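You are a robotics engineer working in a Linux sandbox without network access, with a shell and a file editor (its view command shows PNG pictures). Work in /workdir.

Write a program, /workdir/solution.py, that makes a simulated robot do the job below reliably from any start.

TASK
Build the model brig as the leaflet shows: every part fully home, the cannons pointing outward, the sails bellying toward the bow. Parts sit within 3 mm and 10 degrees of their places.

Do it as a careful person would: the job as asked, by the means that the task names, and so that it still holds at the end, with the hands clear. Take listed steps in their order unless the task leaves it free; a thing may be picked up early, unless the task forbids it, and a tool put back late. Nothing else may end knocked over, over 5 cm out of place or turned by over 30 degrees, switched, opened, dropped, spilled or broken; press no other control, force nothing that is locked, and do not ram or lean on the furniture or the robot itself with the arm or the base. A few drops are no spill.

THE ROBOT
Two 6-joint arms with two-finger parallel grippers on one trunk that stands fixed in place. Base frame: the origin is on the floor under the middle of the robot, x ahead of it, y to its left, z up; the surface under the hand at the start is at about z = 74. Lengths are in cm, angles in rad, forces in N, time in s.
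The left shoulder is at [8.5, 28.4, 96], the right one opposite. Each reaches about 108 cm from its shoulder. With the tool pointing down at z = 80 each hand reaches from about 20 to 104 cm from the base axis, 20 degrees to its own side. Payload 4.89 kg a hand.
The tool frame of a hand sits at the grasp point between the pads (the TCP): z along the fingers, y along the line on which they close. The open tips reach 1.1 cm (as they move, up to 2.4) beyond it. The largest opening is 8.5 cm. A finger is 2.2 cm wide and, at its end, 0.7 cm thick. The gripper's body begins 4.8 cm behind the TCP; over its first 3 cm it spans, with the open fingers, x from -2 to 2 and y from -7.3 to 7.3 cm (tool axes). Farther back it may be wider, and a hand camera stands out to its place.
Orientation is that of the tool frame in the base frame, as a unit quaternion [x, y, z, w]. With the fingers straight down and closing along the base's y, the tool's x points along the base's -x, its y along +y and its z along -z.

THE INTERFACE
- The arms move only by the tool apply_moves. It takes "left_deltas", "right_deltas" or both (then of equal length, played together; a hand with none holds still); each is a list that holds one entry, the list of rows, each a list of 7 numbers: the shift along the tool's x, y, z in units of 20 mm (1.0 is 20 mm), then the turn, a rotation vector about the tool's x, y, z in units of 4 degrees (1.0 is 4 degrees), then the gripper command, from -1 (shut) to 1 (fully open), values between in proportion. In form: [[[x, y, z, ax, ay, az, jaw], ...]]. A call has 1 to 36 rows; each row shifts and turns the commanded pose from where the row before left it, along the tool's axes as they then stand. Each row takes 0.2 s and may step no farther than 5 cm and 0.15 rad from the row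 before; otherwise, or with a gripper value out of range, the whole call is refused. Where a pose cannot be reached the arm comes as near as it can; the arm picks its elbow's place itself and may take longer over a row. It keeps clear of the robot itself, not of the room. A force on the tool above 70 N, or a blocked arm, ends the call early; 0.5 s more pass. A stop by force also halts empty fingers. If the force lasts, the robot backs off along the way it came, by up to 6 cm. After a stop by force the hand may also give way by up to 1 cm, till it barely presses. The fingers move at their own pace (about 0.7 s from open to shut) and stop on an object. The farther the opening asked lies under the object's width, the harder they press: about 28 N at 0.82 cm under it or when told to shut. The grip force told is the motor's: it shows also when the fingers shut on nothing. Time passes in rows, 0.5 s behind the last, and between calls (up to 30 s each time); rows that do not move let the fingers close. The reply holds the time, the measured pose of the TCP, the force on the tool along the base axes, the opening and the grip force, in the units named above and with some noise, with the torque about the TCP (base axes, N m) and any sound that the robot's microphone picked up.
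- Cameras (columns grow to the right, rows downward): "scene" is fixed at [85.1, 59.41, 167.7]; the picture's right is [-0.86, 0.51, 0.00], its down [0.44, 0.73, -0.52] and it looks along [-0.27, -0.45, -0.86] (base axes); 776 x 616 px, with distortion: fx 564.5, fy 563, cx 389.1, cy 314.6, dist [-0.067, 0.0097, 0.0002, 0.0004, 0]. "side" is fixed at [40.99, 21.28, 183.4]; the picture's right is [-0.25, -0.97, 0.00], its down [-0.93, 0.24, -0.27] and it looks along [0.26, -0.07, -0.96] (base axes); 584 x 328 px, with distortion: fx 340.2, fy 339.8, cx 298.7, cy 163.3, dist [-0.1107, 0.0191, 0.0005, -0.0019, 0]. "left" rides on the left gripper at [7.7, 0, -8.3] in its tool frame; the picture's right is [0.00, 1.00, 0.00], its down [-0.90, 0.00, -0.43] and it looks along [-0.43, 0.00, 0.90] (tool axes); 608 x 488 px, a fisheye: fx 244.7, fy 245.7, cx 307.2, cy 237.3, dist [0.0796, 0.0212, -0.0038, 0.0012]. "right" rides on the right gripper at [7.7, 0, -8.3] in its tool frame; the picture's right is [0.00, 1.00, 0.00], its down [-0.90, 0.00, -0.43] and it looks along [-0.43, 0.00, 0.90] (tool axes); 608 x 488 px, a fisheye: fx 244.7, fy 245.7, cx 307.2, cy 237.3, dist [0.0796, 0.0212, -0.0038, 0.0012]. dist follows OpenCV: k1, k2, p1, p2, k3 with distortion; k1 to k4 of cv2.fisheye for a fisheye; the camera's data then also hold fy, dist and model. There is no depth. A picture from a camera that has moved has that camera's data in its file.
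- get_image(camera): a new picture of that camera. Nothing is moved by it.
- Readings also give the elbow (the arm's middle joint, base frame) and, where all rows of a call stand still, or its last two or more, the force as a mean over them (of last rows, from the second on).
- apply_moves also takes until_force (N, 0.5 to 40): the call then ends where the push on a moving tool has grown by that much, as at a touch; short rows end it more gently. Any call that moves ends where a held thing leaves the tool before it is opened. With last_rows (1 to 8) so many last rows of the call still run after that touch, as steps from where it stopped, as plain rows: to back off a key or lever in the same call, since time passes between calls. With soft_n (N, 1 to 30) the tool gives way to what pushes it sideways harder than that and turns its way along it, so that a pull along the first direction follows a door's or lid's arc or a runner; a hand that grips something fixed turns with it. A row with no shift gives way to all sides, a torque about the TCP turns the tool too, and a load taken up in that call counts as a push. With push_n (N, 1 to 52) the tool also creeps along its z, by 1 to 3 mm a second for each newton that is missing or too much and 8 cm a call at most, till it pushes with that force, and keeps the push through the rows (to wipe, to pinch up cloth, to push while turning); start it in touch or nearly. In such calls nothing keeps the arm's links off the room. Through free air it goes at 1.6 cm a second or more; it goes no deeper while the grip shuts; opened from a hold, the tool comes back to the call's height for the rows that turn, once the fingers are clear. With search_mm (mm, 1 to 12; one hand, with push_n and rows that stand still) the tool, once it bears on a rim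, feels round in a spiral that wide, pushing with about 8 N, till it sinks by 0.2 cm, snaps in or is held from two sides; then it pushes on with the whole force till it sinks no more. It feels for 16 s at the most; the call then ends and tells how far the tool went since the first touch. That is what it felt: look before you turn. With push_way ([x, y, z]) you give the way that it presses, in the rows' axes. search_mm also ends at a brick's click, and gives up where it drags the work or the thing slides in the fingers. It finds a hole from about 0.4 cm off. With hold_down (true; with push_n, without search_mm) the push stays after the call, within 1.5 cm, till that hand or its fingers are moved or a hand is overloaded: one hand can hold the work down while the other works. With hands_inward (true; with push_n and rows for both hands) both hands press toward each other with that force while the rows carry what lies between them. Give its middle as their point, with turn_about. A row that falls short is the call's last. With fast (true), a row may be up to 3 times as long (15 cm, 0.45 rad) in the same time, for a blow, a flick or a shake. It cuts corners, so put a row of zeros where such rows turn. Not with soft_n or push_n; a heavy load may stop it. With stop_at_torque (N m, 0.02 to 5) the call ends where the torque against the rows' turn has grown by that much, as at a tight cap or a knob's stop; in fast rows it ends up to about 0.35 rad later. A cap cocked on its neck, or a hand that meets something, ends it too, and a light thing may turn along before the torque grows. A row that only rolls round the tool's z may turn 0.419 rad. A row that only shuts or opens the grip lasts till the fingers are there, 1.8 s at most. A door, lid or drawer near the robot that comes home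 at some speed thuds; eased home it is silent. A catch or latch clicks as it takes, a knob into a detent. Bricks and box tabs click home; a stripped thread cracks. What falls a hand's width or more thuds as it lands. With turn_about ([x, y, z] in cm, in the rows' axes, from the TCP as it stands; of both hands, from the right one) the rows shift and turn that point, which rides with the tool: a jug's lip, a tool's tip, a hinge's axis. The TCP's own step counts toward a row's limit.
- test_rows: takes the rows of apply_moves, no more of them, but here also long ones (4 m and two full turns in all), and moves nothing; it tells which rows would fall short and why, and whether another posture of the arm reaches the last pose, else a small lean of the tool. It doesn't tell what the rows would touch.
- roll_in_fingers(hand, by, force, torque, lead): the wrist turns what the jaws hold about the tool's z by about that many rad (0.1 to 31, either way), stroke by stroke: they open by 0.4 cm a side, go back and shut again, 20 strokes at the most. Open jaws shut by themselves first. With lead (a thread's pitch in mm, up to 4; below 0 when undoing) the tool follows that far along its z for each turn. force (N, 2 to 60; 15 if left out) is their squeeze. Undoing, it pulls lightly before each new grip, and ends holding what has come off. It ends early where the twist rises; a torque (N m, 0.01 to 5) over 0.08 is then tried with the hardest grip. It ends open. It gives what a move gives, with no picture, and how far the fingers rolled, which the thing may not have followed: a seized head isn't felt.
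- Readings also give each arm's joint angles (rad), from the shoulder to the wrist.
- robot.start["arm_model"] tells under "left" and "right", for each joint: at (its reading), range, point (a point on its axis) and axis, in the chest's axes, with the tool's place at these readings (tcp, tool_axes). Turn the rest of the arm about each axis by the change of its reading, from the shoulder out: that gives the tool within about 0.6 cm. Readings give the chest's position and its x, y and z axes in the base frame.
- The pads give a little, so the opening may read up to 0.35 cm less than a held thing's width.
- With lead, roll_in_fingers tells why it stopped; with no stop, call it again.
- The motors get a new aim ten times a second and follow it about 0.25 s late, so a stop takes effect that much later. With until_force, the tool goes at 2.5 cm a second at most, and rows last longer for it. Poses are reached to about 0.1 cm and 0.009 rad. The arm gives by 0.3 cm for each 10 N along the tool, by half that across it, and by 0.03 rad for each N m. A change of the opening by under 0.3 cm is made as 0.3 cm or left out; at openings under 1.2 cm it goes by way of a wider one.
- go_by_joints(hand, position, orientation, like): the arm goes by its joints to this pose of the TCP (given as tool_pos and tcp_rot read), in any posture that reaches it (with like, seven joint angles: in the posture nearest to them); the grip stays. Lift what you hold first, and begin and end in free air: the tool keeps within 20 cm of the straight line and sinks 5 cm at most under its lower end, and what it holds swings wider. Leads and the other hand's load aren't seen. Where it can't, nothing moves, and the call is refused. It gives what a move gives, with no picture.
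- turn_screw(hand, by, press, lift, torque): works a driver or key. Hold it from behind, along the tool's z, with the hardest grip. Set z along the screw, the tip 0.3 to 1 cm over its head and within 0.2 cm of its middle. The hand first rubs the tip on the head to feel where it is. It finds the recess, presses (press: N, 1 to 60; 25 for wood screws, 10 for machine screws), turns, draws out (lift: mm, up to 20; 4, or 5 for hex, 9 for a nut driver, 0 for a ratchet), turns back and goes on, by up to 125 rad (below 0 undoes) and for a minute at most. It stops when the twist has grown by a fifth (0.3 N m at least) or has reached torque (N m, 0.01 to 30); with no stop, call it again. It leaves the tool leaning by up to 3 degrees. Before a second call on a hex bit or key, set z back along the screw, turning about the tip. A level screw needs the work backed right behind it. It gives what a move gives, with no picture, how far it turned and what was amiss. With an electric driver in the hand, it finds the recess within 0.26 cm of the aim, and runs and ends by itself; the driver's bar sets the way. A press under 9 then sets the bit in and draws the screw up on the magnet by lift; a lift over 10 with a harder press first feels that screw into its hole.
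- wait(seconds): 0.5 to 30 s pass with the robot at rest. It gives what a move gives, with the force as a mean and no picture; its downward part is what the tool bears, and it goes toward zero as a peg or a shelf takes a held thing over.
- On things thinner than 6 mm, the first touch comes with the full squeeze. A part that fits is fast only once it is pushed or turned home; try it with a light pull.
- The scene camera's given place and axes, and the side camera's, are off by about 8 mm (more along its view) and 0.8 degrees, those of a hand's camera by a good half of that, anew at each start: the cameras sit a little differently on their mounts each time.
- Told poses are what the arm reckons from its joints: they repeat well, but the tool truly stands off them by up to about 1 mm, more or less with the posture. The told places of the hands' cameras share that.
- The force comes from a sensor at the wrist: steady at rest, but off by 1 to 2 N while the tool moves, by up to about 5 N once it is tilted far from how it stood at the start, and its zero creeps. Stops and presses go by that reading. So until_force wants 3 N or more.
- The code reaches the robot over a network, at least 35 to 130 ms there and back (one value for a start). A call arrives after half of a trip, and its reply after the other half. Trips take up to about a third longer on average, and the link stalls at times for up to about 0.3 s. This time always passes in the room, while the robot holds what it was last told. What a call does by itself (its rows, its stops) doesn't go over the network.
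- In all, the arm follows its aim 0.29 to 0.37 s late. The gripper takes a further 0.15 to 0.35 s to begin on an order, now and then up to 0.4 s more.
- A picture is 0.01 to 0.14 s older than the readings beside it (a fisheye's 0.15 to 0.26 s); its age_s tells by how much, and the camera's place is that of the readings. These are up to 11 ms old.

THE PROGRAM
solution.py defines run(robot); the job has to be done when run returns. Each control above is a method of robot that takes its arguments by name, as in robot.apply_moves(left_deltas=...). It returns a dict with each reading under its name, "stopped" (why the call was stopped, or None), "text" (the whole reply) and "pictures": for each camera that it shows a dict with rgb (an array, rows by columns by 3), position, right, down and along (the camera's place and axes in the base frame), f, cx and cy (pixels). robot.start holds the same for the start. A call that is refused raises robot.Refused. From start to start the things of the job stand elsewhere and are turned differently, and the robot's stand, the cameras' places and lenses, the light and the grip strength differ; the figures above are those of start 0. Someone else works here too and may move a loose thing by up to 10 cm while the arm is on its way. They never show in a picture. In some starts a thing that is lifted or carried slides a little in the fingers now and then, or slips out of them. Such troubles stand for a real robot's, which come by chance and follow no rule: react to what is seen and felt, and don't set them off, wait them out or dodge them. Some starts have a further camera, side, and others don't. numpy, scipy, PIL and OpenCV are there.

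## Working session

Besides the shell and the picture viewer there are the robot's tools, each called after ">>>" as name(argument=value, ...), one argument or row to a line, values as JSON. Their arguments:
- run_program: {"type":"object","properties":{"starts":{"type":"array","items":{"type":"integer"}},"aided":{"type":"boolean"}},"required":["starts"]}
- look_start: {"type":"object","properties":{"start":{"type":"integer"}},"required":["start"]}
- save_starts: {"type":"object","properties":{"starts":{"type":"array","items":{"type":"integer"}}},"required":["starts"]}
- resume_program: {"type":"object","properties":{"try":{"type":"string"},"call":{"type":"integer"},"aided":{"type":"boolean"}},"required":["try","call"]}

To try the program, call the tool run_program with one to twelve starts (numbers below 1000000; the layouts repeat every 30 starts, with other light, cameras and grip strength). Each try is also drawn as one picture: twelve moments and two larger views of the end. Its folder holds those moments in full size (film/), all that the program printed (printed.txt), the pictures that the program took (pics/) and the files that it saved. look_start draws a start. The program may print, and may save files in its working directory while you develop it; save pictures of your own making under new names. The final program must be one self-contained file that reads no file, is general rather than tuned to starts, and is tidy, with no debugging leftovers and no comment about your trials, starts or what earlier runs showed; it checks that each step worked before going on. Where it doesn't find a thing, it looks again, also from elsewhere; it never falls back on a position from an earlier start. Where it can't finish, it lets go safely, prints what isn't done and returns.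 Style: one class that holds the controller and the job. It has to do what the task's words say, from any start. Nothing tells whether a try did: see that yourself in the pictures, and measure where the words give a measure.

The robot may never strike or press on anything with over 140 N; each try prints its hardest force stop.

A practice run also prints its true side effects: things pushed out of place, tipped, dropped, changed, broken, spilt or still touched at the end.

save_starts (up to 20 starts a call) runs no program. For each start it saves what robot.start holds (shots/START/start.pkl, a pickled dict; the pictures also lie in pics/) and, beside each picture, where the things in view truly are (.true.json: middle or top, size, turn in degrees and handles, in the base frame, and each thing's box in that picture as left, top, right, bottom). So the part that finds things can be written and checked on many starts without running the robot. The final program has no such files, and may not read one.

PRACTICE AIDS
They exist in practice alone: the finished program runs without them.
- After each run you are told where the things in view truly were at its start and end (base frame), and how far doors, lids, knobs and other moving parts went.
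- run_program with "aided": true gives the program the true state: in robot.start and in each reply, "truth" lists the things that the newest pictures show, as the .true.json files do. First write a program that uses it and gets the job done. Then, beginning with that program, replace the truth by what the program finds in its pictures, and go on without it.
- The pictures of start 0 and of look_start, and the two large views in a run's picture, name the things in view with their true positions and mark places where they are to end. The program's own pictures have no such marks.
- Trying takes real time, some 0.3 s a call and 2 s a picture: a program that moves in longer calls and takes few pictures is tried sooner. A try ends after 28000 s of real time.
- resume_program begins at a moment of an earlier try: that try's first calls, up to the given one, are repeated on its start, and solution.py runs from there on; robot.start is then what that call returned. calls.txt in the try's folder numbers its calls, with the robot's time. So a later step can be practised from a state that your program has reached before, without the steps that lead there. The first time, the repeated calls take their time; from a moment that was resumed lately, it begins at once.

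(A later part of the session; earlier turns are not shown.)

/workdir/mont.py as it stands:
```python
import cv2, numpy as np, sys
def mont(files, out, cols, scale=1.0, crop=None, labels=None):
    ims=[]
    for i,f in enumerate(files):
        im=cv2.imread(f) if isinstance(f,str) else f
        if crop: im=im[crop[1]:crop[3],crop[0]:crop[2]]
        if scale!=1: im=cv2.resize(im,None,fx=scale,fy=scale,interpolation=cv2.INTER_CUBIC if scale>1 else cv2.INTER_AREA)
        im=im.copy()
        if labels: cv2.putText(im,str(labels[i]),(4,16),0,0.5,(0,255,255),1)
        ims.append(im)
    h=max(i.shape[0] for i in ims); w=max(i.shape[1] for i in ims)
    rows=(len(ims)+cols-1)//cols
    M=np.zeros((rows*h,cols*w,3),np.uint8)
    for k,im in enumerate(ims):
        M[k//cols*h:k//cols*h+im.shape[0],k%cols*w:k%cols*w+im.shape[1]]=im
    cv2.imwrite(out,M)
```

View /workdir/o.png

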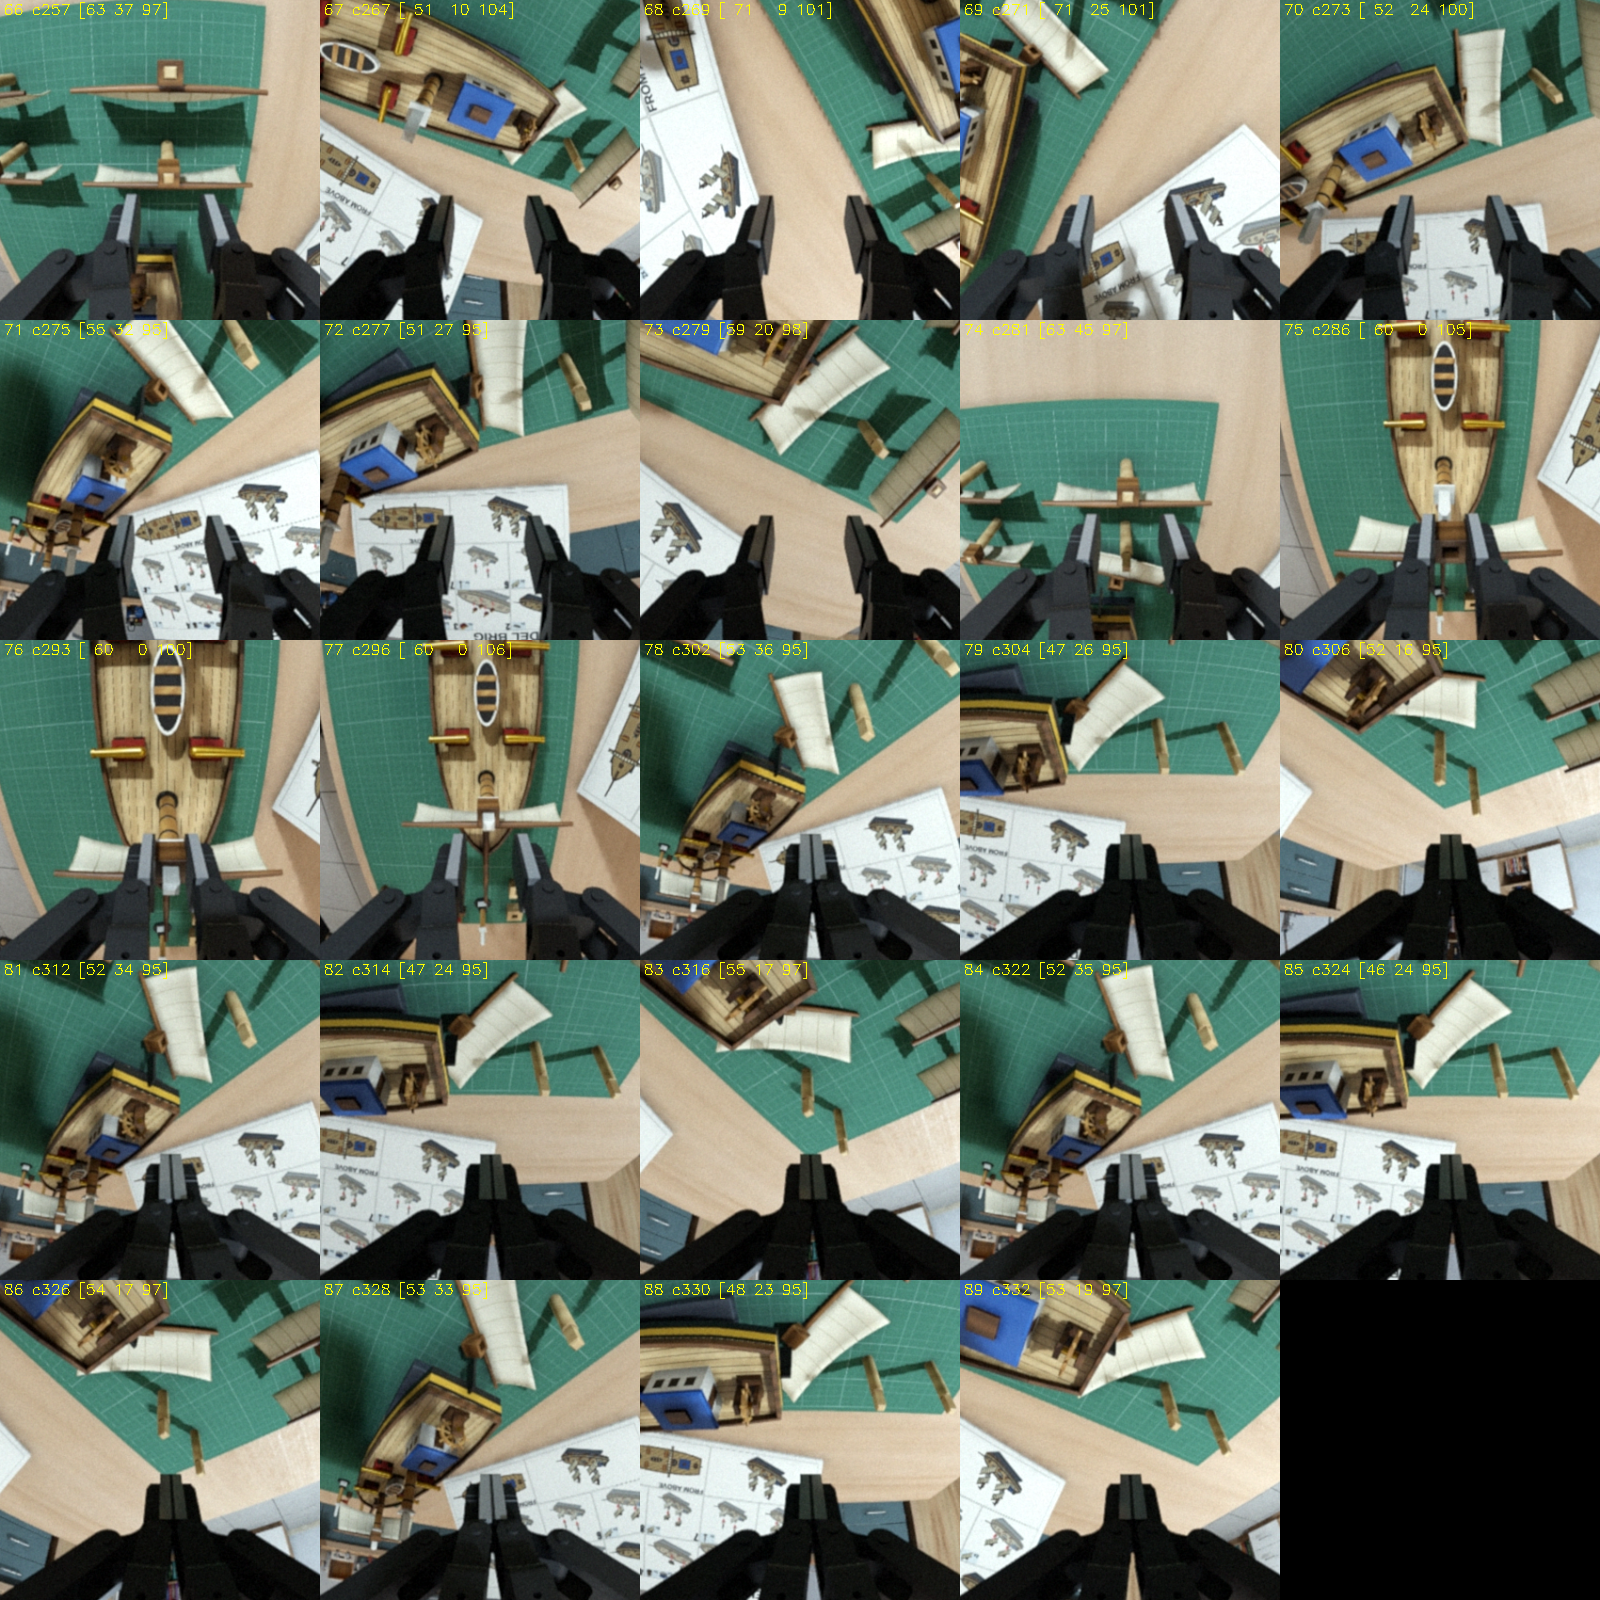

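```bash
cd /workdir && cat src/q_do.py
```

```text
    # ---- handling a part

    def approach(self, plan):
        """Goes to just above a part. Tells whether it and its neighbours still lie as they did."""
        thing, was = plan.thing, plan.thing.place
        if not self.travel(plan.hand, was @ plan.tool @ pose(-6 * Z), plan.opening):
            return False
        view = self.snap(plan.hand)
        gone = self.forget_gone([view])
        if gone:
            self.rescan(gone[0].place[:3, 3], gone[0].kind)
            return False
        others = self.solids(thing)
        place, share = fit_part(thing, [view], others)
        if share > 0.25 and not thing.upright:
            place = fit_part(thing, [view] + thing.views, others)[0]
        self.note('approach', share, inverse(was) @ place)
        thing.sure = share > 0.25 and norm(place[:3, 3] - was[:3, 3]) < 0.8 and angle_between(place, was) < 12
        thing.sure &= all(fit_part(other, [view], others)[1] < share + 0.03 for other in look_alikes(thing))
        if thing.sure:
            self.relocate(thing, place)
        return thing.sure

    def grasp(self, plan):
        """Takes up a part from just above it. Tells whether it is in the hand."""
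        thing, hand = plan.thing, plan.hand
        tool, thing.sure = thing.place @ plan.tool, False
        above = tool @ pose(-3 * Z)
        descent = between(self.tool(hand), above, 0.5) + between(above, tool, 0.5) + [tool]
        if self.follow(hand, descent, until_force=8) and norm(self.tool(hand)[:3, 3] - tool[:3, 3]) < 0.4:
            self.set_jaw(hand, 0)
            if abs(self.width(hand) - plan.width + 0.1) < 0.4:
                grip, meant = inverse(self.tool(hand)) @ thing.place, inverse(plan.tool)
                grip = swing(grip[:3, :3] @ meant[1, :3], Y) @ pose(-tip_of(plan.width) * Z) @ grip
                thing.grip = pose((0, meant[1, 3] - grip[1, 3], tip_of(plan.width))) @ grip
                thing.width, self.load[hand] = self.width(hand), thing
                self.remove(thing)
                self.move(hand, nudged(self.tool(hand), max(thing.kind.depth + 0.8, 2) * Z), 0.6)
                return True
            self.set_jaw(hand, plan.opening)
        self.move(hand, self.tool(hand) @ pose(-6 * Z))
        return False

    def draw_in(self, hand):
        """Brings a load that is near the table's edge inward while it is still low, as far as the way is clear."""
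        tool, load = self.tool(hand), self.load[hand]
        short = EDGE_BERTH - MAT_HALF[0] - carry(inverse(self.mat) @ tool @ load.grip, load.rest.centre)[0]
        need = min(self.room(hand, tool, load.width, load) - 0.1, 1.0)

        def clear_run(way):
            poses = (nudged(tool, far * way) for far in np.arange(1, short, 0.5))
            return list(itertools.takewhile(lambda p: self.room(hand, p, load.width, load) > need, poses))

        ways = [self.mat[:3, :3] @ (1, aside, slope) for aside in np.linspace(-1.6, 1.6, 9) for slope in (0, 0.5, 1.2)]
        longest = max(map(clear_run, sorted(ways, key=norm)), key=len)
        if longest and self.holds(hand):
            self.move(hand, longest[-1], 1.5)

    def holds(self, hand):
        """Whether the hand's load is still between its fingers as it was."""
        return abs(self.width(hand) - self.load[hand].width) < 0.25

    def is_empty(self, hand):
        """Whether the fingers shut on nothing."""
        self.set_jaw(hand, 0)
        return self.width(hand) < 0.15

    def refit_load(self, hand, view, below):
        """Fits the held part to the hand's picture; it may have tipped, or slid as far as there is room below it."""
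        thing, tool, fits = self.load[hand], self.tool(hand), []
        pads = carry(tool, 1.5 * Z)
        slips = np.array(list(itertools.product(range(-1, 2), range(-1, 8), range(-4, 5))))
        for slip in slips[(abs(slips) @ (1, 0.7, 1) <= 5) & (slips[:, 1] <= max(round(below / 0.3), 0))]:
            aside, down, tip = slip * (0.25, 0.3, np.radians(4))
            guess = nudged(tool @ thing.grip, aside * tool[:3, 0] - down * Z, tip * tool[:3, 1], pads)
            stiffness = springs((0.1, 0.04, 0.1 if down else 0.02), (0.4, 2 if tip else 1, 1), tool)
            place, share = fit_edges(thing.shape, guess, [view], stiffness, self.solids(), pads)
            fits.append(Record(place=place, merit=share - 0.07 * any(slip) - 0.04 * np.count_nonzero(slip)))
            self.note(fits[-1].__dict__.update(slip=slip))
        thing.grip = inverse(tool) @ max(fits, key=lambda fit: fit.merit).place
        self.note('load', *[f'{f.slip} {f.merit:.2f}' for f in sorted(fits, key=lambda fit: -fit.merit)[:3]])

    def sight_seat(self, seat, view, hand):
        """Where this hand's picture shows a seat, by the deck or by the mast under it; None if it does not."""
        load, hull = self.load[hand], self.hull.place
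        others = self.solids(self.hull, *[other.part for other in seat.under])
        others.append((load.shape, self.tool(hand) @ load.grip))
        if not seat.under:
            return self.seat_place(seat) if self.sight_deck(view, self.seat_place(seat)[:3, 3], others) else None
        rig = make_shape([(carry(other.offset, corners), paint)
                          for other in seat.under for corners, paint in other.kind.shape.pieces], 0.3)
        fits = []
        for shift in 0.2 * np.array([0 * X, X, -X, Y, -Y]):
            place, share = fit_edges(rig, nudged(hull, shift), [view], springs((0.2, 0.2, 0.02), [0.02] * 3), others,
                                     reaches=(5, 3, 2, 1.5))
            fits.append(Record(place=place, merit=share - 0.3 * norm(shift)))
        best = max(fits, key=lambda fit: fit.merit)
        self.note('support', best.merit, (best.place - hull)[:2, 3])
        return best.place @ seat.offset if best.merit > 0.3 else None

    def settle_at(self, hand, goal, up):
        """Comes down on a pose exactly; small steps stick, so a miss is made good from higher up."""
        self.move(hand, goal, 0.5)
        for _ in range(2):
            miss = goal[:3, 3] - self.tool(hand)[:3, 3]
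            if norm(miss - (miss @ up) * up) < 0.04 and angle_between(self.tool(hand), goal) < 0.4:
                break
            above = nudged(goal, up)
            self.follow(hand, [above, above] + between(above, goal, 0.5) + [goal])

    def press(self, hand, way, force, **options):
        tool = self.tool(hand)
        self.follow(hand, [tool, tool], push_n=force, push_way=[float(v) for v in way @ tool[:3, :3]], **options)

    def push_home(self, hand, place, search):
        """Lowers the held part into a seat by touch and pushes it home. Tells whether it went in."""
        thing, up = self.load[hand], place[:3, 2]
        foot, engaged = thing.shape.corners[thing.shape.corners[:, 2] == 0], 0.2 + thing.kind.depth / 3

        def gap():
            return carry(inverse(place) @ self.tool(hand) @ thing.grip, foot)[:, 2].max()

        self.move(hand, nudged(self.tool(hand), -(gap() + 0.5) * up), 0.1 + thing.kind.depth / 20, until_force=6)
        self.note('touch', gap())
        if gap() > 0.2 and self.holds(hand):
            self.press(hand, -up, 12, search_mm=search)
            self.note('searched', gap())
        for force in (15, 30):
            if not self.holds(hand):
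                break
            self.press(hand, -up, force)
            self.press(hand, -up, 2)
            self.refit_load(hand, self.snap(hand), gap())
            self.note('pushed', force, gap())
            if not 0.12 < gap() < engaged:
                break
        return self.holds(hand) and -1 < gap() < engaged

    def insert(self, plan):
        """Sets the held part into its seat, feeling wider at each attempt. Tells whether it is home."""
        thing, hand, depth = plan.thing, plan.hand, plan.seat.kind.depth
        hover = depth + (2.3 if thing.shape.corners[:, 2].max() > 5 else 1.6)

        def tool_at(place, height):
            return place @ pose(height * Z) @ plan.variant @ inverse(thing.grip)

        for attempt, search in enumerate((3, 5, 5, 7)):
            above = tool_at(self.seat_place(plan.seat), hover + attempt)
            if not (self.holds(hand) and self.travel(hand, above) and self.holds(hand)):
                break
            view = self.snap(hand)
            self.refit_load(hand, view, hover - depth)
            place = self.sight_seat(plan.seat, view, hand)
            if place is None and attempt == 0:
                self.refind_ship(hand)
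                continue
            place = self.seat_place(plan.seat) if place is None else place
            self.settle_at(hand, tool_at(place, depth + 0.4), place[:3, 2])
            if self.push_home(hand, place, search):
                return True
            self.move(hand, nudged(self.tool(hand), (tool_at(place, hover) - self.tool(hand))[2, 3] * Z), 0.5)
        return False

    def release(self, hand, place, opening):
        """Lets the held part go, where it stands at this place, and draws the hand away."""
        thing, self.load[hand] = self.load[hand], None
        thing.place = place
        self.add(thing)
        self.set_jaw(hand, opening)
        self.move(hand, self.tool(hand) @ pose(-6 * Z), 1.5)

    def set_down(self, hand, place, opening):
        """Lays the held part down at a place, or puts it back on its stand there, by touch."""
        thing = self.load[hand]
        depth = thing.kind.depth if thing.rest.stand and place is thing.place else 0
        hovers = [nudged(place, (depth + height) * Z) @ inverse(thing.grip) for height in (1.5, 7)]
        if any(not self.is_empty(hand) and self.travel(hand, hover) for hover in hovers) and self.holds(hand):
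            self.refit_load(hand, self.snap(hand), 1.5)
            self.settle_at(hand, nudged(place, (depth + 1) * Z) @ inverse(thing.grip), Z)
            if depth:
                self.push_home(hand, place, 5)
        if not self.is_empty(hand):
            corners = carry(self.tool(hand) @ thing.grip, thing.shape.corners)
            self.move(hand, nudged(self.tool(hand), (TABLE_TOP - 0.5 - corners[:, 2].min()) * Z), 0.2, until_force=4)
            self.release(hand, self.tool(hand) @ thing.grip, max(opening, self.width(hand) + 0.5))

    def push_free(self, thing):
        """Pushes a part that the fingers do not get hold of toward the open. Tells whether it could."""
        plan = not thing.rest.stand and not is_aloft(thing) and self.plan_push(thing)
        if not plan or not self.travel(plan.hand, plan.tool @ pose(-6 * Z), 0):
            return False
        if self.move(plan.hand, plan.tool, 0.5, until_force=6):
            self.move(plan.hand, nudged(plan.tool, plan.shift), 0.5, until_force=8)
            self.relocate(thing, nudged(thing.place, 0.8 * (self.tool(plan.hand) - plan.tool)[:3, 3]))
        self.move(plan.hand, self.tool(plan.hand) @ pose(-6 * Z))
        thing.sure = False
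        return True

    def shows(self, thing, views, bar=0.0):
        """How far above this bar a fitted part shows, the right way round, in these pictures or else in closer ones."""
        def margin(views):
            right, wrong = (clarity(thing.shape, thing.place @ spin(Z, turn), views, self.solids(thing))
                            for turn in (0, 180))
            self.note('shows', thing.kind.name, wrong, right, bar)
            return max(right - bar, 0) if right > wrong - 0.6 else 0

        return margin(views) or margin(self.look_round(carry(thing.place, thing.shape.middle), 20, 25))

    def pat_down(self, hand, thing):
        """Presses on a part in a pocket with the shut fingertips. Tells whether its top is where it should be."""
        height = next(width for axis, width, *_ in thing.kind.faces if axis is Z)
        tool = swing(self.tool(hand)[:3, 2], -Z) @ self.tool(hand)
        tool[:3, 3] = carry(thing.place, (height + tip_of(0)) * Z)
        self.set_jaw(hand, 0)
        for turn in (0, 90, -90, 180):
            top = tool @ spin(Z, turn)
            if self.room(hand, top, 0, skip=[thing]) > 0.2 and self.travel(hand, nudged(top, 1.2 * Z)):
                self.move(hand, nudged(top, -0.6 * Z), 0.12, until_force=8)
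                proud = (self.tool(hand) - top)[2, 3]
                self.note('proud', thing.kind.name, proud)
                self.move(hand, nudged(top, 4 * Z))
                return abs(proud) < 0.22
        return True

    def carry_out(self, plan):
        """Takes a part to its seat, or to where it is laid down on the way. Tells whether that worked."""
        thing, hand = plan.thing, plan.hand
        if not self.approach(plan) or not self.grasp(plan):
            return False
        self.draw_in(hand)
        if plan.seat and self.insert(plan):
            self.release(hand, self.seat_place(plan.seat), plan.release)
            thing.clarity = self.shows(thing, [self.snap(hand)])
            if not thing.clarity:
                self.remove(thing)
                self.rescan(thing.place[:3, 3], thing.kind)
            elif thing.kind.depth > 1 or self.pat_down(hand, thing):
                thing.loose, plan.seat.part = False, thing
            return not thing.loose
        self.set_down(hand, *((thing.place, plan.opening) if plan.seat else (plan.goal, plan.release)))
        if self.load[hand]:
            self.load[hand], lost = None, self.tool(hand)[:3, 3]
            self.set_jaw(hand, 4)
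            self.rescan(lost, thing.kind)
            self.search(thing.kind)
        return not plan.seat

    # ---- the build

    def fill(self, seats):
        """Carries out one step of the leaflet. Tells whether all its seats are filled."""
        kind, second_looks = seats[0].kind, 1
        for _ in range(9 + 4 * len(seats)):
            free = [seat for seat in seats if seat.part is None]
            if not free:
                break
            for _ in range(2):
                if not self.loose(kind):
                    self.search(kind)
                for thing in self.loose(kind):
                    if not thing.sure:
                        self.examine(thing)
            plan = self.next_move(free)
            if plan:
                tried = plan.hand, plan.thing.place @ plan.tool
                kind.failed = [] if self.carry_out(plan) else kind.failed + [tried]
                if len(kind.failed) % 4 == 3 and any(thing is plan.thing for thing in self.loose()):
                    self.push_free(plan.thing)
            elif not any(map(self.push_free, self.loose(kind))):
                if not (second_looks and self.loose(kind)):
                    break
                second_looks -= 1
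                for thing in self.loose(kind):
                    thing.sure = False
        return all(seat.part for seat in seats)

    def inspect(self):
        """Looks the ship over from the top down; a seat whose part does not show is empty. Tells whether none is."""
        views, borne = self.look_round(carry(self.hull.place, 8 * Z), 30, 30), set()
        for seat in self.seats[::-1]:
            if id(seat) in borne or self.shows(seat.part, views, seat.part.clarity / 3):
                borne.update(map(id, seat.under))
            else:
                self.remove(seat.part)
                seat.part = None
        return all(seat.part for seat in self.seats)

    def build(self):
        try:
            for _ in range(2 if self.survey() else 0):
                if not all(map(self.fill, self.steps)) or self.inspect():
                    break
        except self.robot.Refused as refusal:
            print('The robot refused a move:', refusal)
        for hand in HANDS:
            if self.load[hand]:
                self.set_down(hand, self.load[hand].place, 0)
            self.park(hand)
        undone = [seat.kind.name for seat in self.seats if seat.part is None]
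        print('Not fitted: ' + ', '.join(undone) if undone else 'The brig is built.')
```

```bash
cd /workdir && cat src/p_plan.py
```

```text
    # ---- choosing a grip

    def seat_place(self, seat):
        return self.hull.place @ seat.offset

    def opening_at(self, hand, tool, width, thing, extras, margin):
        """The first of these extra openings with which the fingers get to the tool's pose and away; else None."""
        if min(self.room(hand, nudged(tool, up * Z), width, skip=[thing]) for up in (0, 2.5)) < margin:
            return None
        for extra in extras:
            if width + extra <= FULL_OPENING and all(
                    self.room(hand, tool @ pose(-back * Z), width + extra, skip=[thing]) > need
                    for back, need in ((0, 0.14), (1.2, 0.2), (3, 0.3), (6, 0.6))):
                return width + extra
        return None

    def plan(self, thing, start, goals, rise=2.0, ceiling=POOR_GRIP):
        """The best hand and grip to take a part from start to one of the goals, with `rise` of room above it."""
        kind, options = thing.kind, []
        grips = grips_of(kind)
        picks = start @ grips.tools

        def awkward(tools):
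            tilt = np.degrees(np.arccos(np.clip(-tools[:, 2, 2], -1, 1)))
            corners = carry(tools, grips.tips)
            low = (corners[..., 2] - self.floor(corners)).min(1)
            return np.where((tilt < 68) & (low > 0.12), (tilt / 40) ** 1.5 + 0.1 * (low < 0.25), np.inf)

        holding = grips.costs + 1.5 * (grips.tools[:, :3, 0] @ kind.eye_side < -0.1) + 0.5 * awkward(picks)
        for g, goal in enumerate(goals):
            costs = holding + awkward(goal @ grips.tools)
            options += [(costs[i], g, i) for i in np.flatnonzero(costs < ceiling)]

        @functools.cache
        def strain(hand, g, i):
            tool, up = (picks[i], kind.depth + 1) if g is None else (goals[g] @ grips.tools[i], rise)
            postures = [arm_posture(hand, p) for p in (tool, nudged(tool, up * Z), tool @ pose(-6 * Z))]
            if not all(postures) or max(abs(p.roll) for p in postures) > 2.85:
                return np.inf
            spare = min(p.spare for p in postures)
            failures = sum(g is None and by == hand and angle_between(tool, other) < 25 for by, other in kind.failed)
            return np.inf if spare < 1.2 else 1 / spare + 0.02 * abs(postures[0].roll) + 0.6 * failures

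        @functools.cache
        def opening(hand, g, i):
            tool, extras = (picks[i], (1.6, 0.8)) if g is None else (goals[g] @ grips.tools[i], (0.9, 0.5))
            return self.opening_at(hand, tool, grips.widths[i], thing, extras, 0.12 if ceiling <= GOOD_GRIP else 0.05)

        best = None
        for cost, g, i in sorted(options):
            if best and cost >= best.cost - 0.12:
                break
            for hand in HANDS:
                limit = (best.cost if best else ceiling) - cost - strain(hand, None, i)
                if (limit > 0 and grip_fits(kind, i) and strain(hand, g, i) < limit
                        and opening(hand, None, i) and opening(hand, g, i)):
                    best = Record(cost=cost + strain(hand, None, i) + strain(hand, g, i), thing=thing, hand=hand,
                                  tool=grips.tools[i], width=grips.widths[i], index=g, goal=goals[g], seat=None,
                                  opening=opening(hand, None, i), release=opening(hand, g, i))
        return best

    def plan_seating(self, thing, start, seats, ceiling):
        """The best plan that takes a part from start straight into one of these seats."""
        choices = [(seat, variant) for seat in seats for variant in thing.kind.variants]
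        plan = self.plan(thing, start, [self.seat_place(seat) @ variant for seat, variant in choices],
                         thing.kind.depth + 2, ceiling)
        if plan:
            plan.seat, plan.variant = choices[plan.index]
        return plan

    def free_places(self, thing):
        """Poses in which a part could be laid on the barest spot of the mat that both hands reach."""
        spots = carry(self.mat, level_grid((0, 0), 2 * MAT_HALF - 9, 1.5, 0).reshape(-1, 3))
        apart = KDTree(self.obstacles([thing])[:, :2]).query(spots[:, :2])[0]
        merit = np.minimum(apart, thing.shape.radius + 7) - 0.06 * norm(spots - (55, 0, MAT_TOP))
        spot = spots[(merit + 2 * over_mat(self.mat, spots, (2 - EDGE_BERTH, 0))).argmax()]
        return [pose(spot) @ spin(Z, yaw) @ rest.place
                for rest in rests_of(thing.kind) if not rest.stand for yaw in range(0, 360, 45)]

    def plan_relay(self, thing, seats):
        """The first move for a part that no good grip takes straight to a seat: mostly, to lay it otherwise."""
        places = self.free_places(thing)
        for ceiling in (GOOD_GRIP, POOR_GRIP):
            ready = [place for place in places if self.plan_seating(thing, place, seats, ceiling - 0.3)]
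            plan = self.plan_seating(thing, thing.place, seats, ceiling) or self.plan(thing, thing.place, ready)
            if plan:
                return plan
        while places:
            plan = self.plan(thing, thing.place, places)
            if not plan or self.plan(thing, places.pop(plan.index), ready):
                return plan
        return None

    def plan_clearing(self, thing):
        """A plan that takes a loose neighbour out of a part's way."""
        for other in sorted(self.loose(), key=lambda other: norm(other.place[:3, 3] - thing.place[:3, 3])):
            if other is not thing and not other.rest.stand and norm(other.place[:3, 3] - thing.place[:3, 3]) < 10:
                plan = self.plan(other, other.place, self.free_places(other))
                if plan:
                    return plan
        return None

    def plan_stroke(self, thing, start, shift):
        """A hand and its first pose for a stroke of the shut fingers along the bench that meets this part alone."""
        for lean, toward, yaw in itertools.product((0, 25, 45), range(0, 360, 45), range(-135, 181, 45)):
            tool = spin(Z, toward) @ spin(Y, lean) @ spin(Z, yaw - toward) @ DOWN
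            tool[:3, 3] = *start[:2], self.floor(start) + 0.3 + 0.02 * lean
            tool = tool @ pose(-tip_of(0) * Z)
            checks = [(tool @ pose(-back * Z), []) for back in (0, 1.5, 3, 6)]
            checks += [(nudged(tool, third / 3 * shift), [thing]) for third in (1, 2, 3)]
            for hand in HANDS * (lean > 0 or toward == 0):
                if all(self.room(hand, p, 0, skip=skip) > 0.15 for p, skip in checks):
                    return Record(hand=hand, tool=tool, shift=shift)
        return None

    def plan_push(self, thing):
        """A stroke that pushes a part toward the open; None if there is none."""
        cloud, centre = carry(thing.place, thing.shape.cloud), carry(thing.place, thing.rest.centre)
        others, level = KDTree(self.obstacles([thing])[:, :2]), self.floor(centre)

        def apart(shift):
            return others.query((cloud + shift)[:, :2], distance_upper_bound=8)[0].min(initial=8)

        shifts = [carry(spin(Z, heading), far * X) for far in (5, 2.5) for heading in range(0, 360, 15)]
        shifts = [shift for shift in shifts if min(apart(0.3 * shift), apart(shift)) >= min(apart(0), 2)
                  and self.floor(centre + shift) <= level and over_mat(self.mat, centre + shift, (-2, 15))]
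        for shift in sorted(shifts, key=lambda shift: -apart(shift)):
            way = unit(shift)
            line = cloud[abs((cloud - centre) @ np.cross(Z, way)) < 1.4]
            plan = self.plan_stroke(thing, centre + (((line - centre) @ way).min() - 1.6) * way, shift + way)
            if plan:
                return plan
        return None

    def next_move(self, seats):
        """The best plan toward filling one of these seats, with what lies on the ship first; None if there is none."""
        parts = self.loose(seats[0].kind)
        plans = list(filter(None, [self.plan_relay(part, seats) for part in parts if is_aloft(part)]))
        # The hand can bring a fallen sail to the aft mast only, so the fore mast is rigged first.
        seats = seats[:1] if seats[0].kind.stand else seats
        plans = plans or list(filter(None, [self.plan_seating(part, part.place, seats, GOOD_GRIP) for part in parts]))
        if plans:
            return min(plans, key=lambda plan: plan.cost)
        detours = itertools.chain((self.plan_relay(part, seats) for part in parts), map(self.plan_clearing, parts))
        return next(filter(None, detours), None)
```

```bash
cd /workdir && python3 fin.py 034_start145 333 409
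```

```text
(no output)
```

View /workdir/o.png

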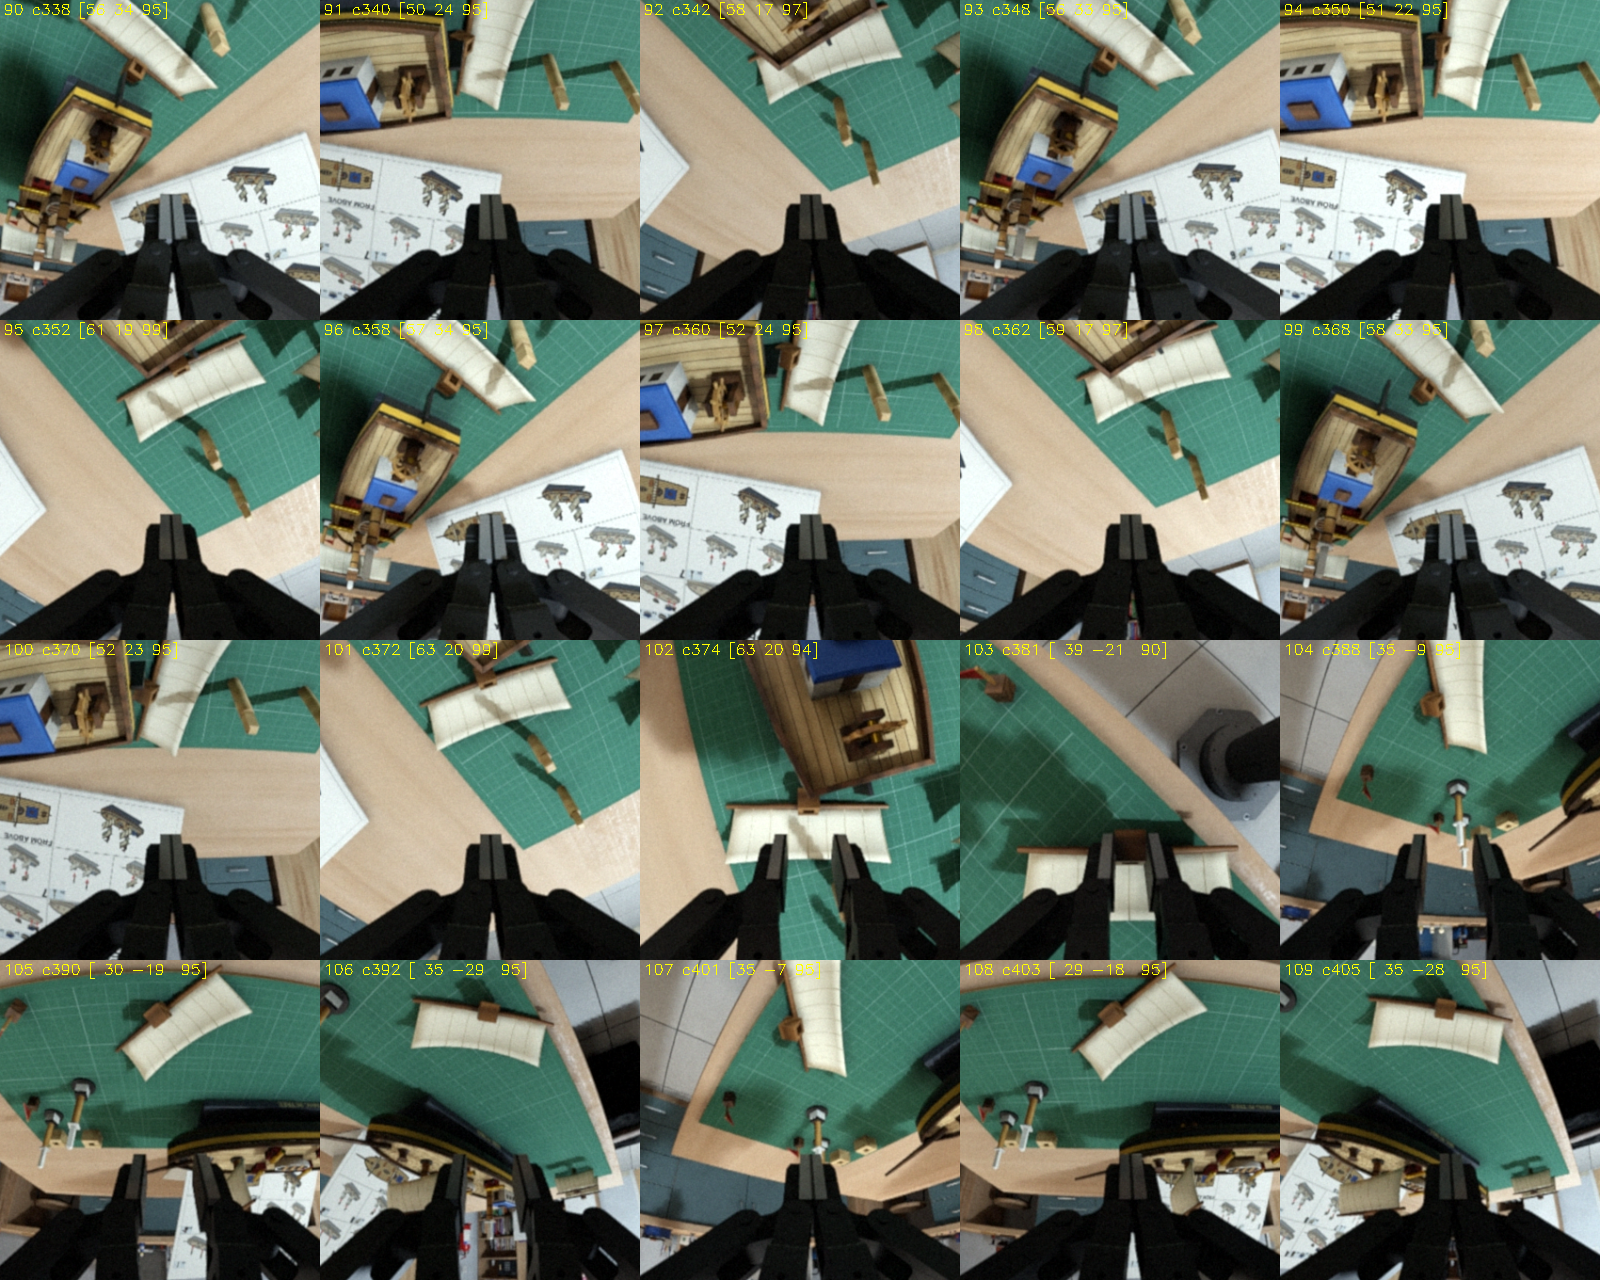

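```bash
cd /workdir && cat lib.py t61.py; ls *.py | tr '\n' ' '; grep -l "sail" t[0-9]*.py | tr '\n' ' '
```

```text
import glob,pickle,json,time,sys
exec(''.join(open(f).read() for f in sorted(glob.glob('/workdir/src/[a-y]_*.py'))))
from mont import mont
np.set_printoptions(precision=3,suppress=True,linewidth=160)
def load(run): return pickle.load(open(f'/workdir/runs/{run}/shots.pkl','rb'))
def tool_of(r,h):
    p=pose(r[h+'_tool_pos']); p[:3,:3]=Rotation.from_quat(r[h+'_tcp_rot']).as_matrix(); return p
def overlay(v,items,size=300,half=None,flip=False,centre=None):
    uvs=[project(v,carry(pl,outline(sh,carry(inverse(pl),v.pose[:3,3]))[0])) for sh,pl in items]
    uv=uvs[0] if len(uvs) and len(uvs[0]) else np.array([[300.,240]])
    c=(uv.min(0)+uv.max(0))/2 if centre is None else np.array(centre); h=half or (uv.max(0)-uv.min(0)).max()/2+8; s=size/2/h*(-1 if flip else 1)
    im=cv2.warpAffine(np.ascontiguousarray(v.rgb[...,::-1]),np.array([[s,0,size/2-s*c[0]],[0,s,size/2-s*c[1]]]),(size,size),flags=cv2.INTER_CUBIC)
    for u in uvs:
        for q in (u-c)*s+size/2: cv2.circle(im,tuple(np.round(q).astype(int)),0,(255,0,255),1)
    return im
def loadrun(run):
    D=pickle.load(open(f'/workdir/runs/{run}/shots.pkl','rb'))
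    for f in sorted(glob.glob(f'/workdir/runs/{run}/shots[0-9]*.pkl')): D['shots']+=pickle.load(open(f,'rb'))
    return D
def view_at(D,i,mount=None):
    s=dict(D['shots'][i]); s['rgb']=cv2.imdecode(s['rgb'],1); h=s['cam']; r=s['last']; o=HANDS[h=='left']
    v=make_view(s,D['mount'][h] if mount is None else mount,[(hand_solid(r[h+'_grip_width']).screen,tool_of(r,h)),(hand_solid(r[o+'_grip_width']),tool_of(r,o))])
    v.tool=tool_of(r,h); v.s=s; return v
from fin import *
import lib
def setup(run):
    P=pics(run); M,hull=mounts(P)
    views=[view(p,M[p['cam']]) for p in P[2:22]]
    for v in views:
        tool=v.told@inverse(CAMPOSE); v.screens=[(hand_solid(8.5).screen,tool)]
    mat=find_mat(views,hull); lf,m=find_leaflet(views,mat)
    others=[(make_shape(hull_pieces(),0.5),hull)]+[(make_shape(leaflet_pieces(),1.2),lf)]*(m>0.6)
    return P,M,hull,views,mat,others
CAMPOSE=pose(CAMERA); CAMPOSE[:3,:3]=Rotation.from_matrix(np.c_[[0,1,0],[-0.9,0,-0.43],[-0.43,0,0.9]]).as_matrix()
if __name__=='__main__':
    P,M,hull,views,mat,others=setup(sys.argv[1]); kinds=make_kinds()
    wanted=[s.kind for st in make_seats(kinds) for s in st]
    mp=lib.make_part; made=[]
    def mp2(*a): t=mp(*a); made.append(t); return t
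    lib.make_part=mp2; bo=lib.best_of
    def bo2(rivals,*a):
        made.clear(); pre=[(g.rest.kind.name,round(g.score),g.at[:2].round(1)) for g in rivals]; b=bo(rivals,*a)
        if 'sail' in b.kind.name:
            print('rivals',pre); print('   polished',[(g.rest.kind.name,round(g.score)) for g in rivals])
            for t in made: print('    ',t.kind.name,t.place[:3,3].round(1),round(t.score),round(t.share,2),round(t.merit,1),'*'*(t is b))
        return b
    lib.best_of=bo2
    for t in find_parts(wanted,views,bench_ground(mat,mat[:3,3],MAT_HALF+13),others): print(t.kind.name,t.place[:3,3].round(1),round(t.score),round(t.share,2),t.sure)
cam.py cases.py col1.py col2.py col3.py deckfit.py deckfit2.py dev_head.py dev_tail.py devbase.py devlib.py dims.py drops.py ed.py endview.py exp_tail.py fin.py lastpics.py lib.py meas.py meas2.py mont.py rect.py solution.py sumlog.py t1.py t10.py t11.py t12.py t13.py t14.py t15.py t16.py t17.py t18.py t19.py t2.py t20.py t21.py t22.py t23.py t24.py t25.py t26.py t27.py t28.py t29.py t3.py t30.py t31.py t32.py t33.py t34.py t35.py t36.py t37.py t38.py t39.py t4.py t40.py t41.py t42.py t43.py t44.py t45.py t46.py t47.py t48.py t49.py t5.py t50.py t51.py t52.py t53.py t54.py t55.py t56.py t57.py t58.py t59.py t6.py t60.py t61.py t62.py t63.py t64.py t7.py t8.py t9.py t1.py t16.py t17.py t18.py t19.py t22.py t23.py t24.py t39.py t4.py t40.py t41.py t42.py t44.py t46.py t61.py t62.py 
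```

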